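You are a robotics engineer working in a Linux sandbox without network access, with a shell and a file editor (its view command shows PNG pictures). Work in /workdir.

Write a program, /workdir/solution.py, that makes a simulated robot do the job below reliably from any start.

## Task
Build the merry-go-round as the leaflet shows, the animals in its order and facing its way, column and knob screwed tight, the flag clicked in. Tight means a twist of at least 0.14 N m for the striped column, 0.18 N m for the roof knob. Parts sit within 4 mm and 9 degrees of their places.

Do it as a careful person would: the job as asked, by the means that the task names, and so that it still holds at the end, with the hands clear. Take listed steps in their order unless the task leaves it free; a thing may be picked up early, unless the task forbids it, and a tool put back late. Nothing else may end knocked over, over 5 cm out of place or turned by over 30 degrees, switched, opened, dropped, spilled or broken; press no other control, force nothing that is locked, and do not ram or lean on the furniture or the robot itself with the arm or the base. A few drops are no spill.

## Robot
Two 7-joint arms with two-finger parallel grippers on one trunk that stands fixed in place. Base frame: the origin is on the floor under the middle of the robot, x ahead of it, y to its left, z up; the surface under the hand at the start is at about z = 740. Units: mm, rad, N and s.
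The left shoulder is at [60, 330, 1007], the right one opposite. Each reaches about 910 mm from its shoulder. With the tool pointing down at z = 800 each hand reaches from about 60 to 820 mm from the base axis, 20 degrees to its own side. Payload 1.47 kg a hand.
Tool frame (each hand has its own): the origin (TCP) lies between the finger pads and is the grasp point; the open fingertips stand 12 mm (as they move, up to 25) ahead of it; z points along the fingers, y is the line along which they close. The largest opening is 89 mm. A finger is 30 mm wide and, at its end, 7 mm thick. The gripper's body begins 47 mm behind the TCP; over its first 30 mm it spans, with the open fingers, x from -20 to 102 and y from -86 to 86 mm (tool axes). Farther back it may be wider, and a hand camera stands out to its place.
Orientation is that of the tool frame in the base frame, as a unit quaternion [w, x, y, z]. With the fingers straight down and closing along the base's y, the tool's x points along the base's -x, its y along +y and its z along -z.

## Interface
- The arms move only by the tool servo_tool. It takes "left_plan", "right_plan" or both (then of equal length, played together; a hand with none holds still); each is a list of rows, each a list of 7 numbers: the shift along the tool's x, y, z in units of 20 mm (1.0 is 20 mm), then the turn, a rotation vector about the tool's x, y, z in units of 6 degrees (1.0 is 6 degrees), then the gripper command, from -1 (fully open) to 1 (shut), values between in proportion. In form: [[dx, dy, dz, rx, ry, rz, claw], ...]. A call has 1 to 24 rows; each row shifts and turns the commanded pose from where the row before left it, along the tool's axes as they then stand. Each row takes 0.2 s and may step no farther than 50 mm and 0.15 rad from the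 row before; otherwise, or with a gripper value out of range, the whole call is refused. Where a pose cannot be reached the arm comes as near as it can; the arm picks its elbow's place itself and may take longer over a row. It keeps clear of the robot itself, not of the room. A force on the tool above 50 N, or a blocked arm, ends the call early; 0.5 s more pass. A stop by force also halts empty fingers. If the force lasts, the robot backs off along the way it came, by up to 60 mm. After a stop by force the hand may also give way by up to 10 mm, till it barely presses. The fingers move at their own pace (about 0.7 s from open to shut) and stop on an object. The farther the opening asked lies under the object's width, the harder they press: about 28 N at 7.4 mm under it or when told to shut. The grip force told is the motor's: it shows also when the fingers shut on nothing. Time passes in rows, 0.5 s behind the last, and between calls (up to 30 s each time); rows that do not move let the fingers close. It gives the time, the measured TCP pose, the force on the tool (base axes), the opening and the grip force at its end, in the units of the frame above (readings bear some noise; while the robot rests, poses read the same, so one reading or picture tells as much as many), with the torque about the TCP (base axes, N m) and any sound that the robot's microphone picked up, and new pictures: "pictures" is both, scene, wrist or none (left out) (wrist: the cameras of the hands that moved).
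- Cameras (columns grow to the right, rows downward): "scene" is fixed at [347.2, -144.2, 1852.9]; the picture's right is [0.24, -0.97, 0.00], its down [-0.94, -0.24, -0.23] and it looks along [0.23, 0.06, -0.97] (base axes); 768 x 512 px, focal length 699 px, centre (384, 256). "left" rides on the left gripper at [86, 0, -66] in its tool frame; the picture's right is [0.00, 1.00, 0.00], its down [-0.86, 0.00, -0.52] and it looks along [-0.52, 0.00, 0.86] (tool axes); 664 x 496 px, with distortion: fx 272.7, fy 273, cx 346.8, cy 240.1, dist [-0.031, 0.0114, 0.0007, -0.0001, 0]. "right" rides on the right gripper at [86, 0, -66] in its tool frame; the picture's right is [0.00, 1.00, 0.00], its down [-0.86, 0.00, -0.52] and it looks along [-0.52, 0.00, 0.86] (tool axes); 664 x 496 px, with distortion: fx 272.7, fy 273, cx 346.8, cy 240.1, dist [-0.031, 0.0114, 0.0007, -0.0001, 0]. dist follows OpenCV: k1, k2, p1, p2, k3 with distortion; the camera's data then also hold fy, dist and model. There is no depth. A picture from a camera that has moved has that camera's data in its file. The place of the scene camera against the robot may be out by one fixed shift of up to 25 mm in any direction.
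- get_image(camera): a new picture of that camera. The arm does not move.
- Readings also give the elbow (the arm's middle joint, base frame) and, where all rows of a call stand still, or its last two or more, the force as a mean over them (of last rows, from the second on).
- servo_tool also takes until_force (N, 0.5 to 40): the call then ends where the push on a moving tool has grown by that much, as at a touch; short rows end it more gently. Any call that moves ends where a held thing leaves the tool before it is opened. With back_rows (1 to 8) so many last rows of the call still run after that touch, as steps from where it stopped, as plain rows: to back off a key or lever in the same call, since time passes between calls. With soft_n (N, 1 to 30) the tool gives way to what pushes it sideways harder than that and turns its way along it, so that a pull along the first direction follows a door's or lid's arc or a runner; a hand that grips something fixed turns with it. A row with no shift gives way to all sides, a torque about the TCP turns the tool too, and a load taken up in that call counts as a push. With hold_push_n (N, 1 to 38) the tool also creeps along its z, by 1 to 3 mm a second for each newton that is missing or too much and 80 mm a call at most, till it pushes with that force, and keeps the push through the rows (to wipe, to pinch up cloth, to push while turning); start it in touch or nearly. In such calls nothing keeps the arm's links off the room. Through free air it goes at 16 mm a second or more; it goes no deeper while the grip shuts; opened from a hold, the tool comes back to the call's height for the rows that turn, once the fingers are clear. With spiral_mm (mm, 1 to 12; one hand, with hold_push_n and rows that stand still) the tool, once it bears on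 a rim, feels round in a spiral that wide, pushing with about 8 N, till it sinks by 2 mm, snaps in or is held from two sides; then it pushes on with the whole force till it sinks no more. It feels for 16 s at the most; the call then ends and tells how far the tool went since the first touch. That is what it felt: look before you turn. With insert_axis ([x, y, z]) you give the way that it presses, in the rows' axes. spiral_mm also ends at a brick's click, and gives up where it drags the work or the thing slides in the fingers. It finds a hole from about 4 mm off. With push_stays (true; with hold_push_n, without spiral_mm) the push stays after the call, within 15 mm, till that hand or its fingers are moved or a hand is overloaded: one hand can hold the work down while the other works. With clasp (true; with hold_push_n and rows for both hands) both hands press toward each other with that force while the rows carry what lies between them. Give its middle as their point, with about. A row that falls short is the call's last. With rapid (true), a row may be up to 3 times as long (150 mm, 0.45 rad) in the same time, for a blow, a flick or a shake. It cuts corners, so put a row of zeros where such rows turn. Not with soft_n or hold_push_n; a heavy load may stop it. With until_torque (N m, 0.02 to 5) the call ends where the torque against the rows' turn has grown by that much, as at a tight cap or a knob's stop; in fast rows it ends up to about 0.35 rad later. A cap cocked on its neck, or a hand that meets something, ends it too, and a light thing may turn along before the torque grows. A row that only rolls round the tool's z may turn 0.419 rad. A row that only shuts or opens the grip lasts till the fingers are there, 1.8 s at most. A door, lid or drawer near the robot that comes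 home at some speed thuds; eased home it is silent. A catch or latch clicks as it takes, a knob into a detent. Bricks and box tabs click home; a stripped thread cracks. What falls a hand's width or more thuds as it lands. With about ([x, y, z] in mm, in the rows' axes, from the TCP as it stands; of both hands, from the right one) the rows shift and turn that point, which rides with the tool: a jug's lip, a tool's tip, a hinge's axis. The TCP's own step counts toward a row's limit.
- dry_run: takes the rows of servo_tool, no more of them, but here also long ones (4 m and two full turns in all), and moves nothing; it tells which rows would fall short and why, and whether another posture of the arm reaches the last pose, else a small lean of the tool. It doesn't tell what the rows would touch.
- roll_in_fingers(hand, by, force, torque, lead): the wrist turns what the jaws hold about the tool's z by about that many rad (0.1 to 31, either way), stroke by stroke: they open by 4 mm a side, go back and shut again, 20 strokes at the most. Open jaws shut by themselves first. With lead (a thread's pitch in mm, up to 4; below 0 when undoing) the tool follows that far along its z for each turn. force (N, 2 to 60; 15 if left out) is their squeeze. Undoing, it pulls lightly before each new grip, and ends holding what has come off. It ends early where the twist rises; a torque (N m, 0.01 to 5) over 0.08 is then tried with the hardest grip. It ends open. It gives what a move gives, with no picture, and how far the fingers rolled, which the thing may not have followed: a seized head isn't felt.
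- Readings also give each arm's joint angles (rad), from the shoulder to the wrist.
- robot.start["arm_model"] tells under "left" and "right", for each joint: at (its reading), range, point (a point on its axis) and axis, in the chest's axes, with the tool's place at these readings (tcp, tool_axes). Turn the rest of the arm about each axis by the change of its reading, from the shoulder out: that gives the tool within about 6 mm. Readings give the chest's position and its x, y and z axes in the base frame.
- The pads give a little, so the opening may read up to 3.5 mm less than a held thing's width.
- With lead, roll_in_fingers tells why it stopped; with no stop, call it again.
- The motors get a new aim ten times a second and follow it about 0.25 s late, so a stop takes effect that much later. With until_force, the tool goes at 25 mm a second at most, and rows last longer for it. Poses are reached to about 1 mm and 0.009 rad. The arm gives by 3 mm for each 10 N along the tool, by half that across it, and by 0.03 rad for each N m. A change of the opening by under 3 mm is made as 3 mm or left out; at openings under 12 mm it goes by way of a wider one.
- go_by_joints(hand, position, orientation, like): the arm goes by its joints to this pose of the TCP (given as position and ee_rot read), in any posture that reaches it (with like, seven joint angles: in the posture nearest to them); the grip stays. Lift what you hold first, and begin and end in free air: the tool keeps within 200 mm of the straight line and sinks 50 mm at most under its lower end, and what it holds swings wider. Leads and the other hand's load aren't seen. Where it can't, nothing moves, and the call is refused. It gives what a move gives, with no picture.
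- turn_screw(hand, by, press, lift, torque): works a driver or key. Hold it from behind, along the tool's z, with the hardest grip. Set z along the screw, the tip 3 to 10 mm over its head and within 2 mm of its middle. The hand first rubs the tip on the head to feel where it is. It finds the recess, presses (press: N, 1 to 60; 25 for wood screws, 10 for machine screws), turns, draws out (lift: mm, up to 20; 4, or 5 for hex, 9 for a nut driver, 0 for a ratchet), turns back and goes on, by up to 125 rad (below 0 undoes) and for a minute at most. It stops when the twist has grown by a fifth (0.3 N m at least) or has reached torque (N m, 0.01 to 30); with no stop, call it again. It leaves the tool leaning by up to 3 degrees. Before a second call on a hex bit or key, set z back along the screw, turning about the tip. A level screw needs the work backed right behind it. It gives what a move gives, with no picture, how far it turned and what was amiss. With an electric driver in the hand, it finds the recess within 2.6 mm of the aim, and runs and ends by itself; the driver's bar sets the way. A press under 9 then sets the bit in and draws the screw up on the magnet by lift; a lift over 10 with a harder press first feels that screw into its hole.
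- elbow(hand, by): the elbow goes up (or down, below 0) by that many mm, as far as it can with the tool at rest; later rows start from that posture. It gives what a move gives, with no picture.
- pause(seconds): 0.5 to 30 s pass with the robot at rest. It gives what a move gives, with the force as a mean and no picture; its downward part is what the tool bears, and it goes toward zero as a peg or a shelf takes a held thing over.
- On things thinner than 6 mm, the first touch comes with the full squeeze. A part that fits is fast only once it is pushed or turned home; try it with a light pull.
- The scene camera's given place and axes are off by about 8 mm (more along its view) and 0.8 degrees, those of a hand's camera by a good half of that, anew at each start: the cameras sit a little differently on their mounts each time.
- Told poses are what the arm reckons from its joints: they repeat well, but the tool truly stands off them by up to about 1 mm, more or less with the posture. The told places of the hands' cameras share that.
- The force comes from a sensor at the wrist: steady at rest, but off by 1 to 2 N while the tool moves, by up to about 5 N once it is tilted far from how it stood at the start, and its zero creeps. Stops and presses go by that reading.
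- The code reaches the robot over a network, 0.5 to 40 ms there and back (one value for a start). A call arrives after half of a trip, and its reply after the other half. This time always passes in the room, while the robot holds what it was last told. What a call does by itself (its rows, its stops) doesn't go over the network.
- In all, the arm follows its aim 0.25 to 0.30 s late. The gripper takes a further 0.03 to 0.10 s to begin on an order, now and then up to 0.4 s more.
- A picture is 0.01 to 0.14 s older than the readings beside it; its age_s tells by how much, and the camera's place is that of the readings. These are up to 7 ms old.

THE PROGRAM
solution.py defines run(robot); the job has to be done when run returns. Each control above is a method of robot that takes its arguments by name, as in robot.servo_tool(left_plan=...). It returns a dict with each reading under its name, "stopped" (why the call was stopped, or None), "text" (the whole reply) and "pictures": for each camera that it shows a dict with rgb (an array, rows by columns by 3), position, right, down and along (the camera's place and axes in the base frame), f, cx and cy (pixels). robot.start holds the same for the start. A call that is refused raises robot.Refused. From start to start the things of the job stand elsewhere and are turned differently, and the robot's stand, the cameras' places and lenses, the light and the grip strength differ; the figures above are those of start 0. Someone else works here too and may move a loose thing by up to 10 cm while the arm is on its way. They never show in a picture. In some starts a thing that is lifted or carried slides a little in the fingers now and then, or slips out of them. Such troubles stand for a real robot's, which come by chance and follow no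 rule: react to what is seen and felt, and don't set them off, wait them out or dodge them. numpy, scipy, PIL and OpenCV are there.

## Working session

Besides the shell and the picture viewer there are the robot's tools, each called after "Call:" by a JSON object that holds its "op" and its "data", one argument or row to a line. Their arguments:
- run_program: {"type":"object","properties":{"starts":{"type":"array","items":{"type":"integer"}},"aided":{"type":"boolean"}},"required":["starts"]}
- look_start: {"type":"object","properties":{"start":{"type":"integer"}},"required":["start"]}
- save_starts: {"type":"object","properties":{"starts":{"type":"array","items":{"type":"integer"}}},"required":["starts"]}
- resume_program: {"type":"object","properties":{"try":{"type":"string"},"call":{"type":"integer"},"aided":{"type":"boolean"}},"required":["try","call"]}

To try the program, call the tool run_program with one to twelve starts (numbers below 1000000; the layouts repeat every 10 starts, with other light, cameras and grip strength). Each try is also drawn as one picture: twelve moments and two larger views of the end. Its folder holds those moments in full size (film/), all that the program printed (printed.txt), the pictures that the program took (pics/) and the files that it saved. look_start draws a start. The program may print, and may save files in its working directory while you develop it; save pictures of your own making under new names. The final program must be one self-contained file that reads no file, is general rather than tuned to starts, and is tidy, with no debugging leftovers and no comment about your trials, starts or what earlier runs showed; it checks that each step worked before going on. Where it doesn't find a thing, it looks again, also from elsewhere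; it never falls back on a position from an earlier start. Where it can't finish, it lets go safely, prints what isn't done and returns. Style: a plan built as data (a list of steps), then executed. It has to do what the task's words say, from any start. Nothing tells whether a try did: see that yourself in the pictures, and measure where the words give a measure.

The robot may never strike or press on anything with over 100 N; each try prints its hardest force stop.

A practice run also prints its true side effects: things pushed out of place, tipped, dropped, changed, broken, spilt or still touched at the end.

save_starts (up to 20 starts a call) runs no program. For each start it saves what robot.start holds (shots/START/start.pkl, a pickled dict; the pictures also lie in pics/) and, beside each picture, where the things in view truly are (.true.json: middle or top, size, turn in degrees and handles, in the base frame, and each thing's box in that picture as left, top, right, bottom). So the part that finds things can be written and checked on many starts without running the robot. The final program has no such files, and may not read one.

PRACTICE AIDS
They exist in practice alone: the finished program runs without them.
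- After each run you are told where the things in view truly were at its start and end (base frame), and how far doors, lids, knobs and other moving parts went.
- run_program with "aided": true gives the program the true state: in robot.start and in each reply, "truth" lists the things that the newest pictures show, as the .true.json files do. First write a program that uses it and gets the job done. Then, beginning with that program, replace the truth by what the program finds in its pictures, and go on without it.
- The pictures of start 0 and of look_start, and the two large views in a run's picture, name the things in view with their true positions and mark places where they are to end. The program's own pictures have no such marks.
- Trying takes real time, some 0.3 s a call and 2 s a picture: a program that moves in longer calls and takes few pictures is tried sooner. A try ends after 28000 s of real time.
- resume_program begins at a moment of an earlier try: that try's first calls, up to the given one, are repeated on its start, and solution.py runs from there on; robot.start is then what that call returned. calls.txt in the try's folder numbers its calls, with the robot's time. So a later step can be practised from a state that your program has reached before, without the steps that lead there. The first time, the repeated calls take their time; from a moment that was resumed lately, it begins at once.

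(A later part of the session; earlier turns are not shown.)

```bash
cd /workdir && ls && wc -l dev/*.py && ls runs | tail -20
```

```text
dev
dev_031
dev_034
pics
runs
shots
solution.py
start0
tmp
    98 dev/10_geometry.py
    60 dev/20_mesh.py
    79 dev/25_shapes.py
    39 dev/30_gripper.py
   184 dev/40_arm.py
   171 dev/45_parts.py
   208 dev/50_views.py
    99 dev/55_fit.py
   120 dev/60_find.py
    83 dev/65_space.py
   131 dev/70_table.py
    84 dev/75_choose.py
   636 dev/80_builder.py
    42 dev/90_plan.py
    10 dev/dbg.py
    84 dev/lib0.py
    53 dev/lib1.py
   121 dev/trace.py
  2302 total
031_start0
031_start1
031_start2
031_start5
031_start6
031_start8
032_start2
033_start1
034_start30
034_start31
034_start32
034_start33
034_start34
034_start35
034_start36
034_start37
034_start38
034_start39
034_start40
034_start47
```

```bash
cd /workdir && cat dev/b.sh && cat dev/trace.py && cat tmp/two.sh
```

```text
#!/bin/bash
# b.sh            final build;  b.sh dev [STOP] [runs/NNN_startS/stateK.pkl]   build with the trace
cd /workdir; cat dev/[0-9][0-9]_*.py > solution.py
if [ "$1" = dev ]; then
  cat dev/trace.py >> solution.py; echo "STOP = ${2:-99}" >> solution.py; echo "DROP = dict($DROP)" >> solution.py
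  python3 -c "
import sys,pickle
b=open(sys.argv[1],'rb').read() if sys.argv[1] else None
print('RESUME =',repr(b))
if b: print('resume at call',pickle.loads(b)['n'],file=sys.stderr)" "$3" >> solution.py
fi
python3 -c "import ast;ast.parse(open('/workdir/solution.py').read())"; wc -l solution.py


# ---- development trace (not part of the final program)
import pickle, time, traceback
np.set_printoptions(suppress=True, linewidth=200, precision=1)
DEV = dict(depth=0, n=0, truth={}, t0=time.process_time(), pics=0)
TRUE_NAMES = {'merry-go-round base': 'base', 'round platform': 'platform', 'square pole': 'pole', 'striped roof': 'roof', 'striped column': 'column', 'roof knob': 'knob', 'peg flag': 'flag'}
def log(*a):
    with open('log.txt', 'a') as f: print(f"{DEV['n']:4d}" + ' ' * DEV['depth'], *a, file=f)
def extra(l): return ' | '.join(x.split('; the commanded pose')[0][:170] for x in l['text'].split('\n') if not x.startswith(('left_', 'right_', 'chest', 'time', 'pictures', 'truth')) and 'joints allow' not in x)
def brief(v):
    if isinstance(v, Arm): return v.side[0].upper()
    if isinstance(v, Part): return v.name
    if isinstance(v, Step): return v.part
    if isinstance(v, Grip): return str(v.name)
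    if isinstance(v, Site): return f"site({v.host and v.host.name},{v.slot})"
    if isinstance(v, Choice): return f'{v.cost:.1f} {brief(v.arm)} {brief(v.grip)} {brief(v.site)} spin {v.spin}'
    if isinstance(v, View): return 'v%d' % v.number
    if isinstance(v, np.ndarray) and v.shape == (4, 4): return f'{v[:3, 3].round().astype(int)}z{(v[:3, 2] * 10).round().astype(int)}x{(v[:3, 0] * 10).round().astype(int)}'
    if isinstance(v, float): return f'{v:.2f}'
    if isinstance(v, tuple) and len(v) < 4: return '(' + ','.join(map(brief, v)) + ')'
    if isinstance(v, list): return f'[{len(v)}]'
    return str(v)[:60]
def off(part):
    ts = [t for t in DEV['truth'].get(part.name, [])]
    if part.pose is None or not ts: return ''
    c = apply(part.pose, part.shape.corners); mid = apply(part.pose, part.shape.middle)
    t = min(ts, key=lambda t: norm(np.array(t['centre']) - mid))
    return f"{part.name} off {mid - t['centre']} yaw {np.degrees(wrap(heading(part.pose[:, 0]) - rad(t['yaw']), part.kind.period or 1e-9)):.0f} tilt {t['tilt']}/{np.degrees(math.acos(min(1, part.pose[2, 2]))):.1f}"
def traced(cls, name, after=None, quiet=False):
    f = getattr(cls, name)
    def g(self, *a, **k):
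        if not quiet: log(name, *map(brief, a))
        DEV['depth'] += 1
        try:
            r = f(self, *a, **k)
        except Trouble as e:
            if not hasattr(e, 'told'): e.told = 1; log('!!', type(e).__name__, e)
            raise
        finally:
            DEV['depth'] -= 1
        if quiet: log(name, *map(brief, a), '->', brief(r), after(self, *a) if after else '')
        return r
    setattr(cls, name, g)
for _n in 'calibrate_camera inspect pick line_up enter lower turn_tight make_handy relay spin straddle recover confirm search_near examine haul set_down'.split():
    if hasattr(Builder, _n): traced(Builder, _n)
traced(Builder, 'sink', lambda s, a, site, b: f'h {site.height(a.load):.1f} F {a.read("contact_force")}', True); traced(Builder, "arrange", quiet=True); traced(Builder, 'lookout', quiet=True); traced(Builder, 'starts_thread', lambda s, a: f'{a.tool[:3, 3]} F {a.read("contact_force")}', True); traced(Builder, 'push_home', quiet=True)
traced(Table, 'relocate', lambda s, v, p: off(p), True); traced(Table, 'track_upright', lambda s, v, p: off(p), True)
traced(Table, 'track_load', lambda s, v: off(v.arm.load), True); traced(Table, 'track_toy', lambda s, v: off(s['platform'] if s['platform'].built else s['base']), True)
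traced(Table, 'discover', lambda s, *a: [p.name for p in s.missing], True)
_travel = Builder.travel
def travel(self, arm, goal):
    try: _travel(self, arm, goal)
    except Trouble as e: log('travel failed', brief(arm), brief(arm.aim), brief(goal), arm.read('joint angles'), e); raise
Builder.travel = travel
_look = Arm.look
def look(self):
    v = _look(self); v.number = DEV['n']; DEV['pics'] += 1
    if self.load and DEV['truth'].get(self.load.name):
        t = min(DEV['truth'][self.load.name], key=lambda t: norm(np.array(t['centre']) - self.load.middle)); c = apply(inv(self.tool), t['centre'])
        if DEV.get('held') is not self.taken_from: DEV['held'], DEV['c'] = self.taken_from, apply(self.hold, self.load.shape.middle)
        if norm(c - DEV['c']) > 2.2: log('?? SLID', self.load.name, c - DEV['c'], 'down is', -self.tool[2, :3], 'tilt', t['tilt'])
        DEV['c'] = c
    pickle.dump(dict(DEV['picture'][self.side], tool=self.tool, gap=self.gap, side=self.side, truth=DEV['raw'], mount=self.mount, gain=self.gain, load=self.load and (self.load.name, self.hold, vars(self.grip)), parts=[(p.name, p.pose, p.built, p.slot) for p in DEV['builder'].table.parts]), open(f'v{v.number}.pkl', 'wb'))
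    return v
Arm.look = look
class Spy:
    def __init__(s, robot): s.robot = robot; s.start = robot.start; s.Refused = robot.Refused
    def __getattr__(s, name):
        def call(**k):
            DEV['n'] += 1; r = getattr(s.robot, name)(**k)
            if name == 'get_image':
                DEV['picture'], DEV['raw'] = r['pictures'], r.get('truth'); DEV['truth'] = {}
                for t in r.get('truth') or []: DEV['truth'].setdefault(TRUE_NAMES.get(t['name'], t['name'].replace('wooden ', '')), []).append(t)
            elif name == 'elbow': log('elbow', k['hand'][0], round(k['by']), np.array(r[k['hand'] + '_joint angles']))
            elif name == 'dry_run':
                if 'fall short' in r['text']: log('dry', r['text'][:200].replace('\n', ' '))
            else:
                side = k.get('hand') or ('left' if 'left_plan' in k else 'right'); e = extra(r).replace('the force on the tool changed by as much as was asked', 'touch')
                if e or name != 'servo_tool' or 'hold_push_n' in k or DEV.get('e'): log(name[:5], side[0], np.array(r[side + '_position']), 'F', np.array(r[side + '_contact_force']), 'gap', r[side + '_finger_gap'], e)
                DEV['e'] = 'touch' in e
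            DEV['time'] = r.get('time', DEV.get('time'))
            if (DEV['time'] or 0) > DEV.get('until', 600): log('!! time cap'); print('time cap'); raise SystemExit
            return r
        return call
_carry_out = Builder.carry_out
def carry_out(self, step):
    number = [k for k, s in enumerate(PLAN) if s is step][0]
    if number < DEV.get('skip', 0): return True
    state = dict(step=number, parts=[(p.pose, p.built, p.slot) for p in self.table.parts], arms=[(a.mount, a.gain, a.opening) for a in self.arms], n=DEV['n'], time=DEV.get('time'))
    pickle.dump(state, open(f'state{number}.pkl', 'wb'))
    log(f"== step {number} {step.part} t={DEV.get('time')} cpu={time.process_time() - DEV['t0']:.0f} pics={DEV['pics']}")
    if number >= STOP: raise SystemExit
    DEV['until'] = (DEV.get('time') or 1e5) + 520
    return _carry_out(self, step)
Builder.carry_out = carry_out
_survey = Builder.survey
def survey(self):
    DEV['builder'] = self
    if RESUME:
        state = pickle.loads(RESUME); DEV['skip'], DEV['n'] = state['step'], state['n']; DEV['time'] = state.get('time')
        for p, v in zip(self.table.parts, state['parts']): p.pose, p.built, p.slot = v
        for a, v in zip(self.arms, state['arms']): a.mount, a.gain, a.opening = v
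        return
    _survey(self)
    for a in self.arms: log('mount', a.mount[:3, 3], np.degrees(rotvec(a.mount)))
Builder.survey = survey
_run = run
def run(robot):
    try: _run(Spy(robot))
    except SystemExit: pass
    except Exception: log(traceback.format_exc()); print(traceback.format_exc()[-300:])
    log(f"== end t={DEV.get('time')} cpu={time.process_time() - DEV['t0']:.0f} pics={DEV['pics']}")
_line_up = Builder.line_up
def line_up(self, arm, site):
    if arm.load.name in DROP and site.host:
        roll = DROP.pop(arm.load.name); log('?? practice drop', arm.load.name)
        arm.go([turned(shifted(arm.aim, Z * 25 + (-40 * X if arm.load.name == 'pole' else 0)), arm.load.pose[:3, 0] * rad(roll), arm.load.middle)])
        arm.set_gap(arm.gap + 25); arm.set_gap(0)
    return _line_up(self, arm, site)
Builder.line_up = line_up
#!/bin/bash
# two.sh MODE first last
cd /workdir; export OMP_NUM_THREADS=1
(timeout ${T:-560} python3 tmp/sim.py $1 $(seq $2 2 $3) > tmp/o1.txt 2>&1 &  timeout ${T:-560} python3 tmp/sim.py $1 $(seq $(($2+1)) 2 $3) > tmp/o2.txt 2>&1; wait); cat tmp/o1.txt tmp/o2.txt | cut -c1-${W:-330}
```

```bash
cd /workdir && tmp/two.sh f 0 9; dev/b.sh dev
```

```text
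0 ok {'relay True': 2, 'spin': 1} worst inf rows 2424 high 925 64s
2 ok {'relay True': 1, 'spin': 2} worst inf rows 2243 high 920 53s
4 ok {'swing': 1} worst 4.0 rows 2027 high 929 44s
6 ok {'relay True': 1} worst inf rows 2148 high 914 41s
8 ok {'haul True': 1, 'CLOSE': 1} worst 4.2 rows 2190 high 926 45s
     CLOSE 0.5 right [728. -87. 770.] flag -3.5 [6, 4, 1, 1, 1, 1, 1, 2, 5, 9, 13, 16, 17, 17, 18, 19, 20, 21, 23, 25, 27, 30, 30, 30]
1 ok {} worst 5.7 rows 2082 high 937 52s
3 ok {} worst 5.2 rows 2180 high 923 51s
5 ok {'swing': 1} worst 4.0 rows 2097 high 930 37s
7 ok {'spin': 4} worst 4.0 rows 2519 high 916 52s
9 ok {} worst 4.7 rows 2047 high 924 40s
2158 solution.py
```

```bash
cd /workdir && cat dev/80_builder.py | sed -n 1,330p
```

```text
# ---------------------------------------------------------------------------------------------------- getting about

CAMERA = np.array([86.0, 0.0, -66.0])       # in the tool frame
STATIONS = [  # rounds of places to look from: x, y and the heading, all toward the arm's own side, and the tilt
    [(330, 170, 0, 30), (560, 170, 0, 30), (560, 430, 10, 30), (330, 430, 20, 30)],
    [(450, 520, 50, 25), (660, 330, 0, 20), (640, 120, -25, 30), (400, 60, -50, 25), (380, 300, 0, 0)],
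]


class Scout:
    """Moves the arms through free air, and finds out with their cameras where things are."""

    def __init__(self, robot, names):
        self.arms = [Arm(robot, 'right'), Arm(robot, 'left')]
        self.table = Table(names)

    def other(self, arm):
        return self.arms[arm is self.arms[0]]

    def space(self, arm, *without):
        other = self.other(arm)
        hand = apply(other.tool, np.vstack([box_corners(box) for box in hand_boxes(other.gap)]))
        return Space([hand, *self.table.clouds(arm.load, *without)])

    def glide(self, arm, goal):
        """Takes the hand to the goal by the first route that the arm can follow; tells whether there is one."""
        legs = next((legs for legs in routes(arm, goal, self.space(arm)) if arm.can_follow(sum(legs, []))), [])
        for leg in legs:
            if not arm.follow(leg + leg[-1:]):
                if 'force' in str(arm.reply['stopped']):
                    raise Trouble(f'the {arm.side} hand met something on its way')
                return False
            arm.raise_elbow()
        return bool(legs)

    def travel(self, arm, goal):
        """Takes the hand to the goal; if need be by way of its easiest posture, taken high over everything."""
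        if self.glide(arm, goal):
            return
        top = max([TABLE_Z + 130] + [apply(part.pose, part.shape.corners)[:, 2].max() for part in self.table.toy])
        for floor in (FLOORS[0], top + 70):
            ways = [line(arm.aim, T) for T in ways_up(arm, arm.aim, floor, self.space(arm))]
            arm.follow(next((way for way in ways if arm.can_follow(way)), ways[0] if ways else []))
        if underside(arm, arm.tool) < top + 45:
            raise Trouble(f'the {arm.side} hand cannot get clear')
        arm.swing(shifted(arm.home, Z * max(0, top + 70 - underside(arm, arm.home))))
        if not self.glide(arm, goal):
            raise Trouble(f'the {arm.side} hand has no free way')

    def visit(self, arm, goal):
        """A picture from there, in a list that is empty if the hand cannot get there."""
        if arm.joints.solve([goal])[1][0] > 6 or self.space(arm).room(arm, [goal]) < 20:
            return []
        try:
            self.travel(arm, goal)
        except Dropped:
            raise
        except Trouble:
            return []
        return [arm.look()]

    def park(self, arm):
        """Takes the arm out of the way, and back into its easiest posture."""
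        if apart(arm.aim, arm.home)[0] > 10:
            self.travel(arm, arm.home)
            arm.set_gap(FULL_GAP)
        if np.abs(arm.read('joint angles') - arm.joints.solve([arm.home])[0][0]).max() > 0.6:
            arm.swing(arm.home)

    def scan(self, arm, stations):
        self.park(self.other(arm))
        views = []
        for x, y, facing, tilt in stations:
            facing = rad(facing) * arm.outward
            views += self.visit(arm, pose((x, y * arm.outward, 1085), hand_rotation(facing, rad(tilt), facing)))
        return views

    def regard(self, arm, point, facing, tilt, toward, distance):
        """Looks at a point; the angles are in degrees, and the headings count from the way to it from the shoulder."""
        ahead = heading(point - arm.joints.shoulder)
        R = hand_rotation(ahead + rad(facing), rad(tilt), ahead + rad(toward))
        return self.visit(arm, pose(point - R @ (CAMERA + distance * unit((-0.3, 0, 1))), R))

    def calibrate_camera(self, arm):
        """Calibrates on the big round parts; returns the pictures taken for that."""
        marks, views, sightings = [self.table[name] for name in ('base', 'platform', 'roof')], [], []
        for stations in STATIONS:
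            views += self.scan(arm, stations)
            sightings = [sighting for part in marks for sighting in sight(views, part)]
            if any(part is marks[0] for _, part, _ in sightings):
                break
        else:
            raise Trouble('the base is nowhere to be seen')
        calibrate(arm, sightings)
        more = [view for angles in ((-100, 20, 0, 290), (0, 15, 0, 270), (100, 20, 0, 290), (60, 45, 60, 330),
                                    (-60, 45, -60, 330)) for view in self.regard(arm, marks[0].middle, *angles)]
        arm.mount = np.eye(4)
        calibrate(arm, sightings + [sighting for part in marks for sighting in sight(more, part)])
        self.park(arm)
        return views + [arm.look()], more

    def survey(self):
        table, (wide, near) = self.table, zip(*(self.calibrate_camera(arm) for arm in self.arms[::-1]))
        views = sum(wide, [])
        table['base'].built = True
        table['leaflet'].pose = find_leaflet(views, table['leaflet'])[0]
        table.discover(views)
        table.discover(sum(near, []))
        self.search_for(table.missing)

    def look_round(self, spot, distance):
        """Pictures of a spot, from one side after another."""
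        arm = min(self.arms, key=lambda arm: norm(arm.joints.shoulder - spot))
        self.park(self.other(arm))
        for facing, tilt in ((0, 20), (50, 35), (-50, 35)):
            yield from self.regard(arm, spot, facing, tilt, facing, distance)

    def search_near(self, part):
        """Looks for a part round the spot where it was lost."""
        for view in self.look_round(part.lost_at, 300):
            self.table.discover([view])
            if part.pose is not None:
                return

    def examine(self, part):
        """Makes out from close by how a part lies that had been lost."""
        views = list(self.look_round(part.middle, 200)) if part.kind.falls else []
        if views:
            part.lose()
            self.table.discover(views)
        if part.pose is not None:
            part.lost_at = None

    def search_for(self, parts):
        """Looks for these parts from one place after another till they are found."""
        for stations, arm in itertools.product(STATIONS[::-1], self.arms):
            if any(part.pose is None and part.name != 'holder' for part in parts):
                self.table.discover(self.scan(arm, stations))

    def whereabouts(self, name):
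        """The loose parts of that name whose places are known, after a search for those that were lost."""
        parts = self.table.all(name, built=False)
        for _ in range(3):
            for part in parts:
                if part.pose is None and part.lost_at is not None:
                    self.search_near(part)
            if all(part.pose is None for part in parts):
                self.search_for(parts[:1])
            for part in parts:
                if part.pose is not None and part.lost_at is not None:
                    self.examine(part)
            if any(part.pose is not None for part in parts):
                return [part for part in parts if part.pose is not None]
        raise Trouble(f'the {name} is nowhere to be seen')

    def inspect(self, arm, part):
        """Measures a part of the toy from above with this arm's camera; tells how well the picture bears it out."""
        self.park(self.other(arm))
        point = apply(part.pose, part.heart)
        for angles in ((0, 25, 0, 230), (40, 35, 40, 260), (-40, 35, -40, 260), (0, 45, 0, 320)):
            for view in self.regard(arm, point, *angles):
                if self.table.track_toy(view):
                    return self.table.track_upright(view, part)
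        raise Trouble('the toy is not where it was')


# ---------------------------------------------------------------------------------------------------- handling parts

def clicked(sounds):
    """Whether something has clicked home, and not popped out since."""
    return re.findall('snap|click|pop', ' '.join(sounds))[-1:] in (['snap'], ['click'])


def pecks(spacing):
    """Offsets in rings round the aim, for feeling where a part goes in."""
    grid = [spacing * (a * level(0) + b * level(math.pi / 3)) for a in range(-2, 3) for b in range(-2, 3) if abs(a + b) < 3]
    return sorted(grid, key=lambda offset: (round(norm(offset) / spacing), heading(offset)))


class Handler(Scout):
    """Picks parts up, and puts them where they belong."""

    def approach(self, arm, part, grip):
        """Brings the open hand round the part, measuring the part on the way."""
        self.park(self.other(arm))
        arm.opening = grip.opening
        self.travel(arm, backed(part.pose @ grip.pick, HOVER))
        for distance in (30, 0):
            before, view = part.pose, arm.look()
            if part.built:
                self.table.track_toy(view)
                self.table.track_upright(view, part)
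            else:
                if not self.table.relocate(view, part):
                    part.lose()
                self.table.review(view, part)
            if part.pose is None or norm(part.middle - apply(before, part.heart)) > 15 or apart(before, part.pose)[1] > 0.3:
                raise Moved(f'the {part.name} has been moved')
            goal = part.pose @ grip.pick
            way = [backed(goal, distance + 25), backed(goal, distance)]
            if min(self.space(arm).hand_room(T, grip.opening) for T in way + [goal]) < TIGHT - 1.5:
                raise Moved(f'there is no room beside the {part.name}')
            arm.go(line(arm.aim, way[0]) + line(way[0], way[1], 12 if distance else 4), until_force=8)
        arm.correct(goal)

    def pick(self, arm, part, grip):
        self.approach(arm, part, grip)
        arm.set_gap(0)
        if abs(arm.gap - grip.width) > (3.5 if grip.final else 9):
            arm.set_gap(grip.opening)
            raise Trouble(f'the fingers did not get hold of the {part.name}')
        hold = inv(arm.tool) @ part.pose
        hold = turned(hold, turn_between((hold @ grip.tool)[:3, 1], Y), apply(hold, grip.point))
        arm.load, arm.grip, arm.hold = part, replace(grip, width=arm.gap), shifted(hold, -Y * apply(hold, grip.point)[1])
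        arm.taken_from, arm.sounds = part.pose, []
        self.lift(arm)

    def lift(self, arm):
        """Lifts the load off the table, sideways first if something hangs over it."""
        space, rise = self.space(arm, *[self.table['holder']] * (arm.load.name == 'pole')), 25 + 2 * arm.load.kind.lift
        start, back = arm.aim, -arm.aim[:3, 2] / max(-arm.aim[2, 2], 0.5) * (1, 1, 0)
        asides = [0 * X] + [length * level(k * math.pi / 4) for length in (15, 35) for k in range(8)]
        ways = [[shifted(start, aside + slant * height + Z * height) for height in (3, rise / 2, rise, 60)]
                for aside in asides for slant in (0 * X, back)]
        rooms = [min(space.part_room(arm.load, T @ arm.hold) for T in line(start, way[0], 6) + way)
                 * (min(space.hand_room(T, arm.gap) for T in way) > TIGHT - 1.5) for way in ways]
        racked = arm.load.name == 'pole' and arm.load.pose[2, 2] > 0.9
        way = ways[0 if rooms[0] > 3 or racked else np.argmax(rooms) if max(rooms) else 1]
        arm.go(line(start, shifted(start, Z * 3), 1.5) + line(shifted(start, Z * 3), way[0], 8) + way[1:3])

    def lookout(self, view, site):
        """A pose near the site from which the camera sees it past the hand and its load (None if there is none)."""
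        arm, space = view.arm, self.space(view.arm)
        R, target = (site.pose @ inv(arm.hold))[:3, :3], apply(site.pose, Z * site.travel)
        ball, options = 16 * np.vstack([np.eye(3), -np.eye(3)]), []
        for distance, pitch, side in itertools.product(range(140, 350, 30), (0.5, 0.3, 0.8, 0.1), (0, 0.25, -0.25)):
            spot = CAMERA + distance * unit((-pitch, side, 1))
            probes, T = apply(view.tool, spot + ball), pose(target - R @ spot, R)
            if (view.shows(probes).all()
                    and not hidden(arm.load.shape, arm.load.pose, view.eye[:3, 3], probes).any()
                    and not any(hidden(part.shape, part.pose, apply(T, CAMERA), target[None] + Z * 15)[0]
                                for part in self.table.toy if part is not site.host)):
                options.append(T)
        strains = arm.joints.solve(options)[1] if options else []
        return next((T for limit in (1.5, 6) for T, strain in zip(options, strains)
                     if strain < limit and space.room(arm, [T]) > 18 and list(ways_up(arm, T, FLOORS[1], space))), None)

    def line_up(self, arm, site):
        """Brings the load over its site, after measuring both."""
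        table, view = self.table, arm.look()
        table.track_load(view)
        lookout = self.lookout(view, site) if site.host and not arm.load.broad else None
        if lookout is not None:
            self.travel(arm, lookout)
            view = arm.look()
            table.track_load(view)
            if not table.track_toy(view):
                self.inspect(arm, site.host)
            else:
                table.track_upright(view, site.host)
        for _ in range(3):
            self.travel(arm, shifted(site.pose, Z * (site.travel + CLEAR)) @ inv(arm.hold))
            before = site.pose
            if site.host and lookout is None:
                table.track_toy(self.other(arm).look(), ignore=7)
            if table.track_load(arm.look())[0] + apart(before, site.pose)[0] < 6:
                return

    def sink(self, arm, site, bottom):
        """Lowers the load to that height over its seat, giving way where it is pushed aside; tells whether it got there."""
        free = arm.read('contact_force')
        for _ in range(5):
            left = site.height(arm.load) - bottom
            if left < 12 or arm.shift(-Z * (left - 5), 3, until_force=6):
                arm.shift(-Z * (site.height(arm.load) - bottom + 2), 1, until_force=4)
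            if site.height(arm.load) < bottom + 2:
                return True
            arm.follow([shifted(arm.aim, -Z * 2.8)] * 2)
            push = arm.read('contact_force') - free
            blocked = push[2] > 4
            if blocked and norm(push[:2]) < 1.2:
                break
            arm.follow([shifted(arm.aim, np.r_[0.2 * push[:2].clip(-6, 6) + 0.6 * blocked * unit(push[:2]), 3.5 * blocked])] * 2)
        return False

    def starts_thread(self, arm):
        """Turns the load half round under a light push, and tries with a light pull whether a thread holds it."""
        axis, back = arm.load.pose[:3, 3], max(0.0, 0.5 - arm.read('joint angles')[6])
        arm.follow([turned(arm.aim, Z * angle, axis) for angle in np.linspace(0, back, 2 + int(back / 0.13))])
        arm.follow([turned(arm.aim, -Z * angle, axis) for angle in np.linspace(0, 3, 23)], hold_push_n=4)
        arm.shift(Z * 1.2)
        return not arm.shift(Z * 13, 0.6, until_force=6.5)

    def enter(self, arm, site, step):
        """Feels round the site till the load goes in. Where the way in is too short to tell by, a thread has to."""
        for offset in pecks(1.2 * step.play):
            start = shifted(site.pose, Z * (site.travel + 3) + offset) @ inv(arm.hold)
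            arm.go(line(arm.aim, start, 8))
            arm.correct(start)
            sunk = self.sink(arm, site, max(site.travel - 8, site.travel / 5))
            if self.starts_thread(arm) if site.travel < 4 else sunk:
                return
            arm.shift(Z * (site.travel + 3 - site.height(arm.load)), 2, until_force=7)
        arm.shift(Z * CLEAR, 4, until_force=7)
        raise Trouble(f'the {step.part} does not go in')

    def lower(self, arm, site):
        """Slides the load down to its seat. Where it jams, rocking the hand swivels it straight between the fingers."""
        for _ in range(3):
            if self.sink(arm, site, 0.5) or site.height(arm.load) < 7:
                return
            start, pivot = arm.aim, apply(arm.load.pose, Z * 15)
            for lean in (0.12, -0.12, 0.07, -0.07, 0):
                arm.follow(line(arm.aim, turned(start, start[:3, 1] * lean, pivot), 2), until_force=10)

    def let_go(self, arm):
        arm.load = None
        arm.relax()
        arm.set_gap(arm.gap + RELEASE)
        arm.go(line(arm.aim, backed(arm.aim, 45), 10))

    def set_down(self, arm, site):
        part = arm.load
        self.line_up(arm, site)
        arm.go([shifted(site.pose @ inv(arm.hold), Z * (site.travel + 8))])
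        self.lower(arm, site)
        self.let_go(arm)
        part.pose = site.pose
```

```bash
cd /workdir && cat dev/80_builder.py | sed -n 331,640p; cat dev/90_plan.py
```

```text
# ---------------------------------------------------------------------------------------------------- building

PITCH = 1.25                # of both threads
TWIST = 0.26                # N m; what they are tightened with
ROD_TOP, PALM = 152.6, 47.2
COLUMN_TURNERS = grips((0, 0, ROD_TOP - PALM + 9 - fingertip(32)), 32, 0, ALL_ROUND, (0,))
FLAG_PRESSERS = grips((0, 0, 68), 0, 0, ALL_ROUND, (0, 12, 24))
POLE_PUSHERS = grips((0, 0, 104), 10, 6, FOUR_SIDES, (0, 15, 30))


class Builder(Handler):
    """Carries out the steps of the plan."""

    def __init__(self, robot):
        super().__init__(robot, ['leaflet', 'base', 'platform', 'roof', 'column', 'elephant', 'rabbit', 'lion', 'crown ring',
                                 'flag', 'bearing ring', 'pony', 'pole', 'pole', 'pole', 'pole', 'knob', 'holder'])
        self.failures = []      # the arms and grips with which something went wrong

    def sites(self, step):
        table, seat = self.table, pose(Z * (step.seat + step.thread))
        poles = table.all('pole', built=True)
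        if step.part == 'pole':
            return [Site(table['platform'], hole(slot) @ turned(seat, Z * k * SQUARE, Z), step.travel, slot)
                    for slot in range(4) for k in range(4) if all(pole.slot != slot for pole in poles)]
        if step.host == 'pole':
            return [Site(pole, turned(seat, Z * SQUARE, Z), step.travel, pole.slot) for pole in poles
                    if not step.ahead or pole.slot == (table['pony'].slot + step.ahead) % 4]
        return [Site(table[step.host], turned(seat, Z * rad(yaw), Z), step.travel) for yaw in ALL_ROUND]

    def best(self, takes, sites):
        return choose(self.arms, Space(self.table.clouds()), takes, sites, self.failures)

    def arrange(self, takes, step):
        """The best choice for a step, also counting on turns of the platform."""
        best = self.best(takes, self.sites(step))
        turnable = step.host in ('platform', 'pole') and self.table.all('pole', built=True)
        for angle in (45, -45, 90, -90, 135, -135, 180) if turnable else ():
            toll = 1.5 + abs(angle) / 150
            if best.cost > toll + 1.8:
                self.table.spin(rad(angle))
                choice = self.best(takes, self.sites(step))
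                self.table.spin(-rad(angle))
                best = min(best, replace(choice, cost=choice.cost + toll, spin=angle), key=lambda choice: choice.cost)
        return best

    def fetch(self, step):
        """Gets the step's part into a hand that can fit it, turning the platform or moving the part first if need be."""
        bearable = 9
        for _ in range(8):
            parts = self.whereabouts(step.part)
            choice = self.arrange(grips_on(parts, final=True), step)
            try:
                if choice.cost > bearable and self.make_handy(parts[0], choice.cost):
                    bearable = 1e3
                elif choice.cost == math.inf:
                    break
                elif choice.spin:
                    self.spin(rad(np.clip(choice.spin, -90, 90)))
                else:
                    self.failures.append((choice.arm, choice.grip.name))
                    if choice.part.broad:
                        self.inspect(choice.arm, choice.site.host)
                    self.pick(choice.arm, choice.part, choice.grip)
                    return choice
            except Moved:
                self.failures.clear()
        raise Trouble(f'the {step.part} cannot be picked up')

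    def free_spot(self, part, side):
        """A place for the part on the left (1) or right (-1) of the table, with room round it and in easy reach."""
        spots = np.array(list(itertools.product(range(380, 661, 20), side * np.arange(0, 481, 20))), float)
        room = cKDTree(np.vstack(self.table.clouds(part))[:, :2]).query(spots)[0] - part.shape.radius
        room = np.minimum(room, np.linalg.norm(spots - self.table['base'].middle[:2], axis=1) - 190)
        return spots[np.argmax(np.minimum(room, 60) - np.linalg.norm(spots - (450, 0), axis=1) / 10 - 1e3 * (room < 25))]

    def stopovers(self, part, stance, side):
        """Poses for the part on a free spot, turned this way and that."""
        spot = self.free_spot(part, side)
        return [Site(None, part.moved(stance, spot, rad(yaw))) for yaw in range(0, 360, 45)]

    def relay(self, part, stance, cost, onward=None):
        """Sets the part down in a stance where it costs less than that to take it, either for fitting it or for bringing
        it into the onward stance; tells whether it could."""
        best, stand_in, takes = Choice(cost - 2), Part(part.name), grips_on([part], final=False)
        for side in sorted((1, -1), key=lambda side: -side * part.middle[1]):
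            ends = self.stopovers(part, onward, side) if onward is not None else None
            for spot in self.stopovers(part, stance, side):
                stand_in.pose, choice = spot.pose, self.best(takes, [spot])
                if choice.cost < math.inf:
                    choice.cost = choice.cost / 3 + self.best(grips_on([stand_in], not ends), ends or [spot]).cost
                best = min(best, choice, key=lambda choice: choice.cost)
            if best.arm:
                self.failures.append((best.arm, best.grip.name))
                self.pick(best.arm, part, best.grip)
                self.set_down(best.arm, best.site)
                self.failures.pop()
                return True
        return False

    def haul(self, part):
        """Slides a part along the table toward free room; tells whether a hand could get at it for that."""
        space, spot = Space(self.table.clouds(part)), self.free_spot(part, np.sign(part.middle[1]))
        takes, need = grips_on([part], False, part.clutches()), min(10, space.part_room(part, part.pose)) - 1
        ways = [length * level(rad(angle)) for length in (50, 100, 150) for angle in range(0, 360, 30)]
        for way in sorted(ways, key=lambda way: norm(part.middle[:2] + way[:2] - spot))[:15]:
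            poses = line(part.pose, shifted(part.pose, way), 10)
            if min(space.part_room(part, T) for T in poses) < need:
                continue
            choice = self.best(takes, [Site(None, poses[-1])])
            if choice.arm and min(space.hand_room(T @ choice.grip.pick, choice.grip.width) for T in poses) > TIGHT:
                self.failures.append((choice.arm, choice.grip.name))
                self.approach(choice.arm, part, choice.grip)
                choice.arm.set_gap(0)
                choice.arm.shift(way + Z, 6, until_force=10)
                self.let_go(choice.arm)
                part.pose = poses[-1]
                part.lose()
                return True
        return False

    def make_handy(self, part, cost):
        """Moves a part that is awkward to take, or turns over one that has fallen; tells whether it did anything."""
        kind = part.kind
        handy = part.resting(max(kind.falls if kind.lift else kind.rests, key=lambda up: part.pose[2, :3] @ up))
        if self.relay(part, handy, cost):
            return True
        stances = [part.pose, *(part.resting(up) for up in kind.falls)]
        return cost == math.inf and (any(self.relay(part, stance, cost, handy) for stance in stances) or self.haul(part))

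    def spin(self, angle):
        """Turns the platform, with open fingers round the top of a pole."""
        table, options, axis = self.table, [], self.table['platform'].pose[:3, 3]
        for arm, pole, grip in itertools.product(self.arms, table.all('pole', built=True), POLE_PUSHERS):
            ends = [turned(pole.pose @ grip.tool, Z * angle * share, axis) for share in (0, 0.5, 1)]
            q, strain = arm.joints.solve([backed(ends[0], HOVER), *ends])
            if np.abs(np.diff(q[:, 6])).max() < 2 and strain.max() < math.inf:
                space = self.space(arm)
                room = min(space.hand_room(backed(ends[0], distance), grip.opening) for distance in (0, 30, 60))
                options.append((strain.max() + crowding(room) + grip.cost / 3 + 3 * (grip.name[1] % 180 != 0)
                                + 3 * self.failures.count((arm, grip.name)), arm, pole, grip))
        cost, arm, pole, grip = min(options, key=lambda option: option[0], default=(math.inf,) + (None,) * 3)
        if cost == math.inf:
            raise Trouble('no hand can turn the platform')
        self.failures.append((arm, grip.name))
        self.approach(arm, pole, grip)
        arm.set_gap(13)
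        start, axis = arm.aim, table['platform'].pose[:3, 3]
        arm.follow([turned(start, Z * angle * share, axis) for share in np.minimum(np.linspace(0.05, 1.1, 22), 1)], until_force=12)
        table.spin(wrap(heading(arm.tool[:3, 3] - axis) - heading(start[:3, 3] - axis)))
        self.let_go(arm)
        table.track_toy(arm.look())
        self.failures.pop()

    def fit(self, step):
        """Puts the step's part in its place; returns the arm, which is still round it, and the part."""
        choice = self.fetch(step)
        arm, part, site = choice.arm, choice.part, choice.site
        for last in (False, False, True):
            try:
                self.line_up(arm, site)
                self.enter(arm, site, step)
                self.lower(arm, site)
                break
            except Dropped:
                if norm((part.lost_at - apply(site.pose, part.heart))[:2]) > 8:
                    raise
                break                   # it fell right over its place, and may well be in it
            except Trouble:
                if last:
                    raise
        part.built, part.slot, part.pose = True, site.slot, site.pose
        if step.part == 'pole':
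            part.pose = site.host.pose @ hole(site.slot) @ pose(Z * step.seat)
        self.failures.clear()
        return arm, part

    def release(self, arm, part, step):
        """All that a part needs which is held by its own weight."""
        self.let_go(arm)
        return arm

    def straddle(self, arm, part, ways):
        """Lets go of a part of the toy, and comes back to it from above with the hand that best can; returns its arm."""
        self.empty(arm)
        self.confirm(arm, part)
        choice = self.best([(part, grip) for grip in ways], [Site(None, part.pose)])
        if choice.cost == math.inf:
            raise Trouble(f'no hand can get over the {part.name}')
        self.failures.append((choice.arm, choice.grip.name))
        self.approach(choice.arm, part, choice.grip)
        return choice.arm

    def turn_tight(self, arm, part, step):
        """Turns what is between the fingers till it has run down its thread and is tight."""
        arm.load = None
        for _ in range(5):
            report = arm.do('roll_in_fingers', by=31, lead=PITCH, torque=TWIST)
            slip = re.search(r'at about ([\d.]+) N m', report)
            part.turns += float(re.search(r'fingers rolled: ([\d.]+)', report)[1]) / (2 * math.pi)
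            if 'rose to the torque' in report or slip and float(slip[1]) > step.torque + 0.02:
                break
        else:
            raise Trouble(f'the {part.name} does not come tight')
        arm.opening = arm.gap
        if part.turns * PITCH < step.thread / 2:
            arm.do('roll_in_fingers', by=-2 * math.pi * part.turns, lead=-PITCH)
            part.turns = 0.0
            raise Trouble(f'the {part.name} binds on its thread')
        part.pose = pose(apply(self.table[step.host].pose, Z * step.seat), part.pose[:3, :3])
        return self.release(arm, part, step)

    def screw_column(self, arm, column, step):
        """The fingers only just reach the column's body, with the palm right over the top of its rod."""
        arm = self.straddle(arm, column, COLUMN_TURNERS)
        if arm.shift(-Z * 16, 1, until_force=3):
            raise Trouble('the column is not standing on its stud')
        arm.shift(Z * 1.5)
        return self.turn_tight(arm, column, step)

    def screw_knob(self, arm, knob, step):
        if not arm.load:
            arm = self.straddle(arm, knob, [grip for grip in knob.kind.grips if grip.final])
        return self.turn_tight(arm, knob, step)

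    def push_home(self, arm, depth):
        """Pushes down ever harder till a click is heard; tells whether one was."""
        for force in (12, 22, 32, 39):
            if not clicked(arm.sounds):
                arm.shift(-Z * depth, depth / 23.5, until_force=force)
                arm.relax()
        return clicked(arm.sounds)

    def click_in(self, arm, flag, step):
        """Pushes the flag home while it is in the fingers, or else with their tips on its top."""
        if not (arm.load and self.push_home(arm, 28)):
            arm = self.straddle(arm, flag, FLAG_PRESSERS)
            arm.set_gap(0)
            home = self.push_home(arm, 22)
            arm.shift(Z * 15)
            if not home:
                raise Trouble('the flag does not click')
        return self.release(arm, flag, step)

    def confirm(self, arm, part):
        """Checks in pictures that the part has stayed in its place."""
        view = arm.look()
        self.table.track_toy(view)
        if self.table.track_upright(view, part) > SEEN + 0.08:
            return
        score, place = self.inspect(arm, part), (part.pose, part.slot)
        if score > SEEN + 0.05:
            return
        part.lose()
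        self.search_near(part)
        if part.pose is not None or score < SEEN - 0.1:
            raise Trouble(f'the {part.name} is not in its place')
        part.built, (part.pose, part.slot) = True, place

    def empty(self, arm):
        """Frees the hand: a loose part is put back, or down on a free spot, before the fingers open."""
        part = arm.load
        if part and not part.built:
            spots = [part.moved(arm.taken_from, self.free_spot(part, side)) for side in (arm.outward, -arm.outward)]
            for T in [arm.taken_from, *spots]:
                try:
                    return self.set_down(arm, Site(None, T, 14.0 * (part.name == 'pole')))
                except Trouble:
                    if not arm.load:
                        break
        if arm.load and not part.built:
            arm.shift(-Z * (underside(arm, arm.aim) - TABLE_Z), 5, until_force=4)
            part.lose()
        if arm.load or self.space(arm).room(arm, [arm.aim]) < 15:
            self.let_go(arm)

    def recover(self):
        for arm in self.arms:
            try:
                self.empty(arm)
            except Trouble as trouble:
                print(trouble)

    def carry_out(self, step):
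        """Tells whether the step could be done."""
        part, fast = None, False
        for _ in range(5):
            try:
                if part is None or not part.built:
                    (arm, part), fast = self.fit(step), False
                if not fast:
                    arm, fast = step.finish(self, arm, part, step), True
                self.confirm(arm, part)
                self.failures.clear()
                return True
            except Trouble as trouble:
                print(f'{step.part}: {trouble}')
                self.recover()
        return False

    def stand_clear(self):
        self.recover()
        for arm in self.arms:
            try:
                self.park(arm)
            except Trouble as trouble:
                print(trouble)


# ---------------------------------------------------------------------------------------------------- the plan

@dataclass
class Step:
    part: str
    host: str                   # the part that takes it
    seat: float                 # how high over the host's foot its own ends up
    travel: float               # how far it slides from where it enters ...
    thread: float = 0.0         # ... and how far it is then screwed
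    torque: float = 0.0         # N m; the least that counts as tight
    play: float = 1.5           # how far off it may be and still go in
    ahead: int = 0              # for an animal, how many poles it rides ahead of the pony
    finish: Callable = Builder.release


RIDERS = ('pony', 'elephant', 'rabbit', 'lion')     # the leaflet's order; they all face anticlockwise, seen from above

PLAN = [
    Step('bearing ring', 'base', seat=32, travel=43, play=3),
    Step('platform', 'base', seat=40, travel=35, play=3),
    Step('column', 'base', seat=75, travel=6.5, thread=5, torque=0.14, finish=Builder.screw_column),
    *(Step('pole', 'platform', seat=POLE_FOOT, travel=13.5) for _ in range(4)),
    *(Step(animal, 'pole', seat=26.5, travel=71, play=1, ahead=ahead) for ahead, animal in enumerate(RIDERS)),
    Step('roof', 'column', seat=90, travel=63),
    Step('crown ring', 'column', seat=136, travel=17),
    Step('knob', 'column', seat=144, travel=2, thread=7, torque=0.18, play=1, finish=Builder.screw_knob),
    Step('flag', 'knob', seat=15, travel=11, play=2, finish=Builder.click_in),
]


def run(robot):
    builder, to_do = Builder(robot), list(PLAN)
    try:
        builder.survey()
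        while to_do and builder.carry_out(to_do[0]):
            to_do.pop(0)
    except (Trouble, robot.Refused) as trouble:
        print(trouble)
    builder.stand_clear()
    print('not done: ' + ', '.join(step.part for step in to_do) if to_do else 'the merry-go-round is built')
```

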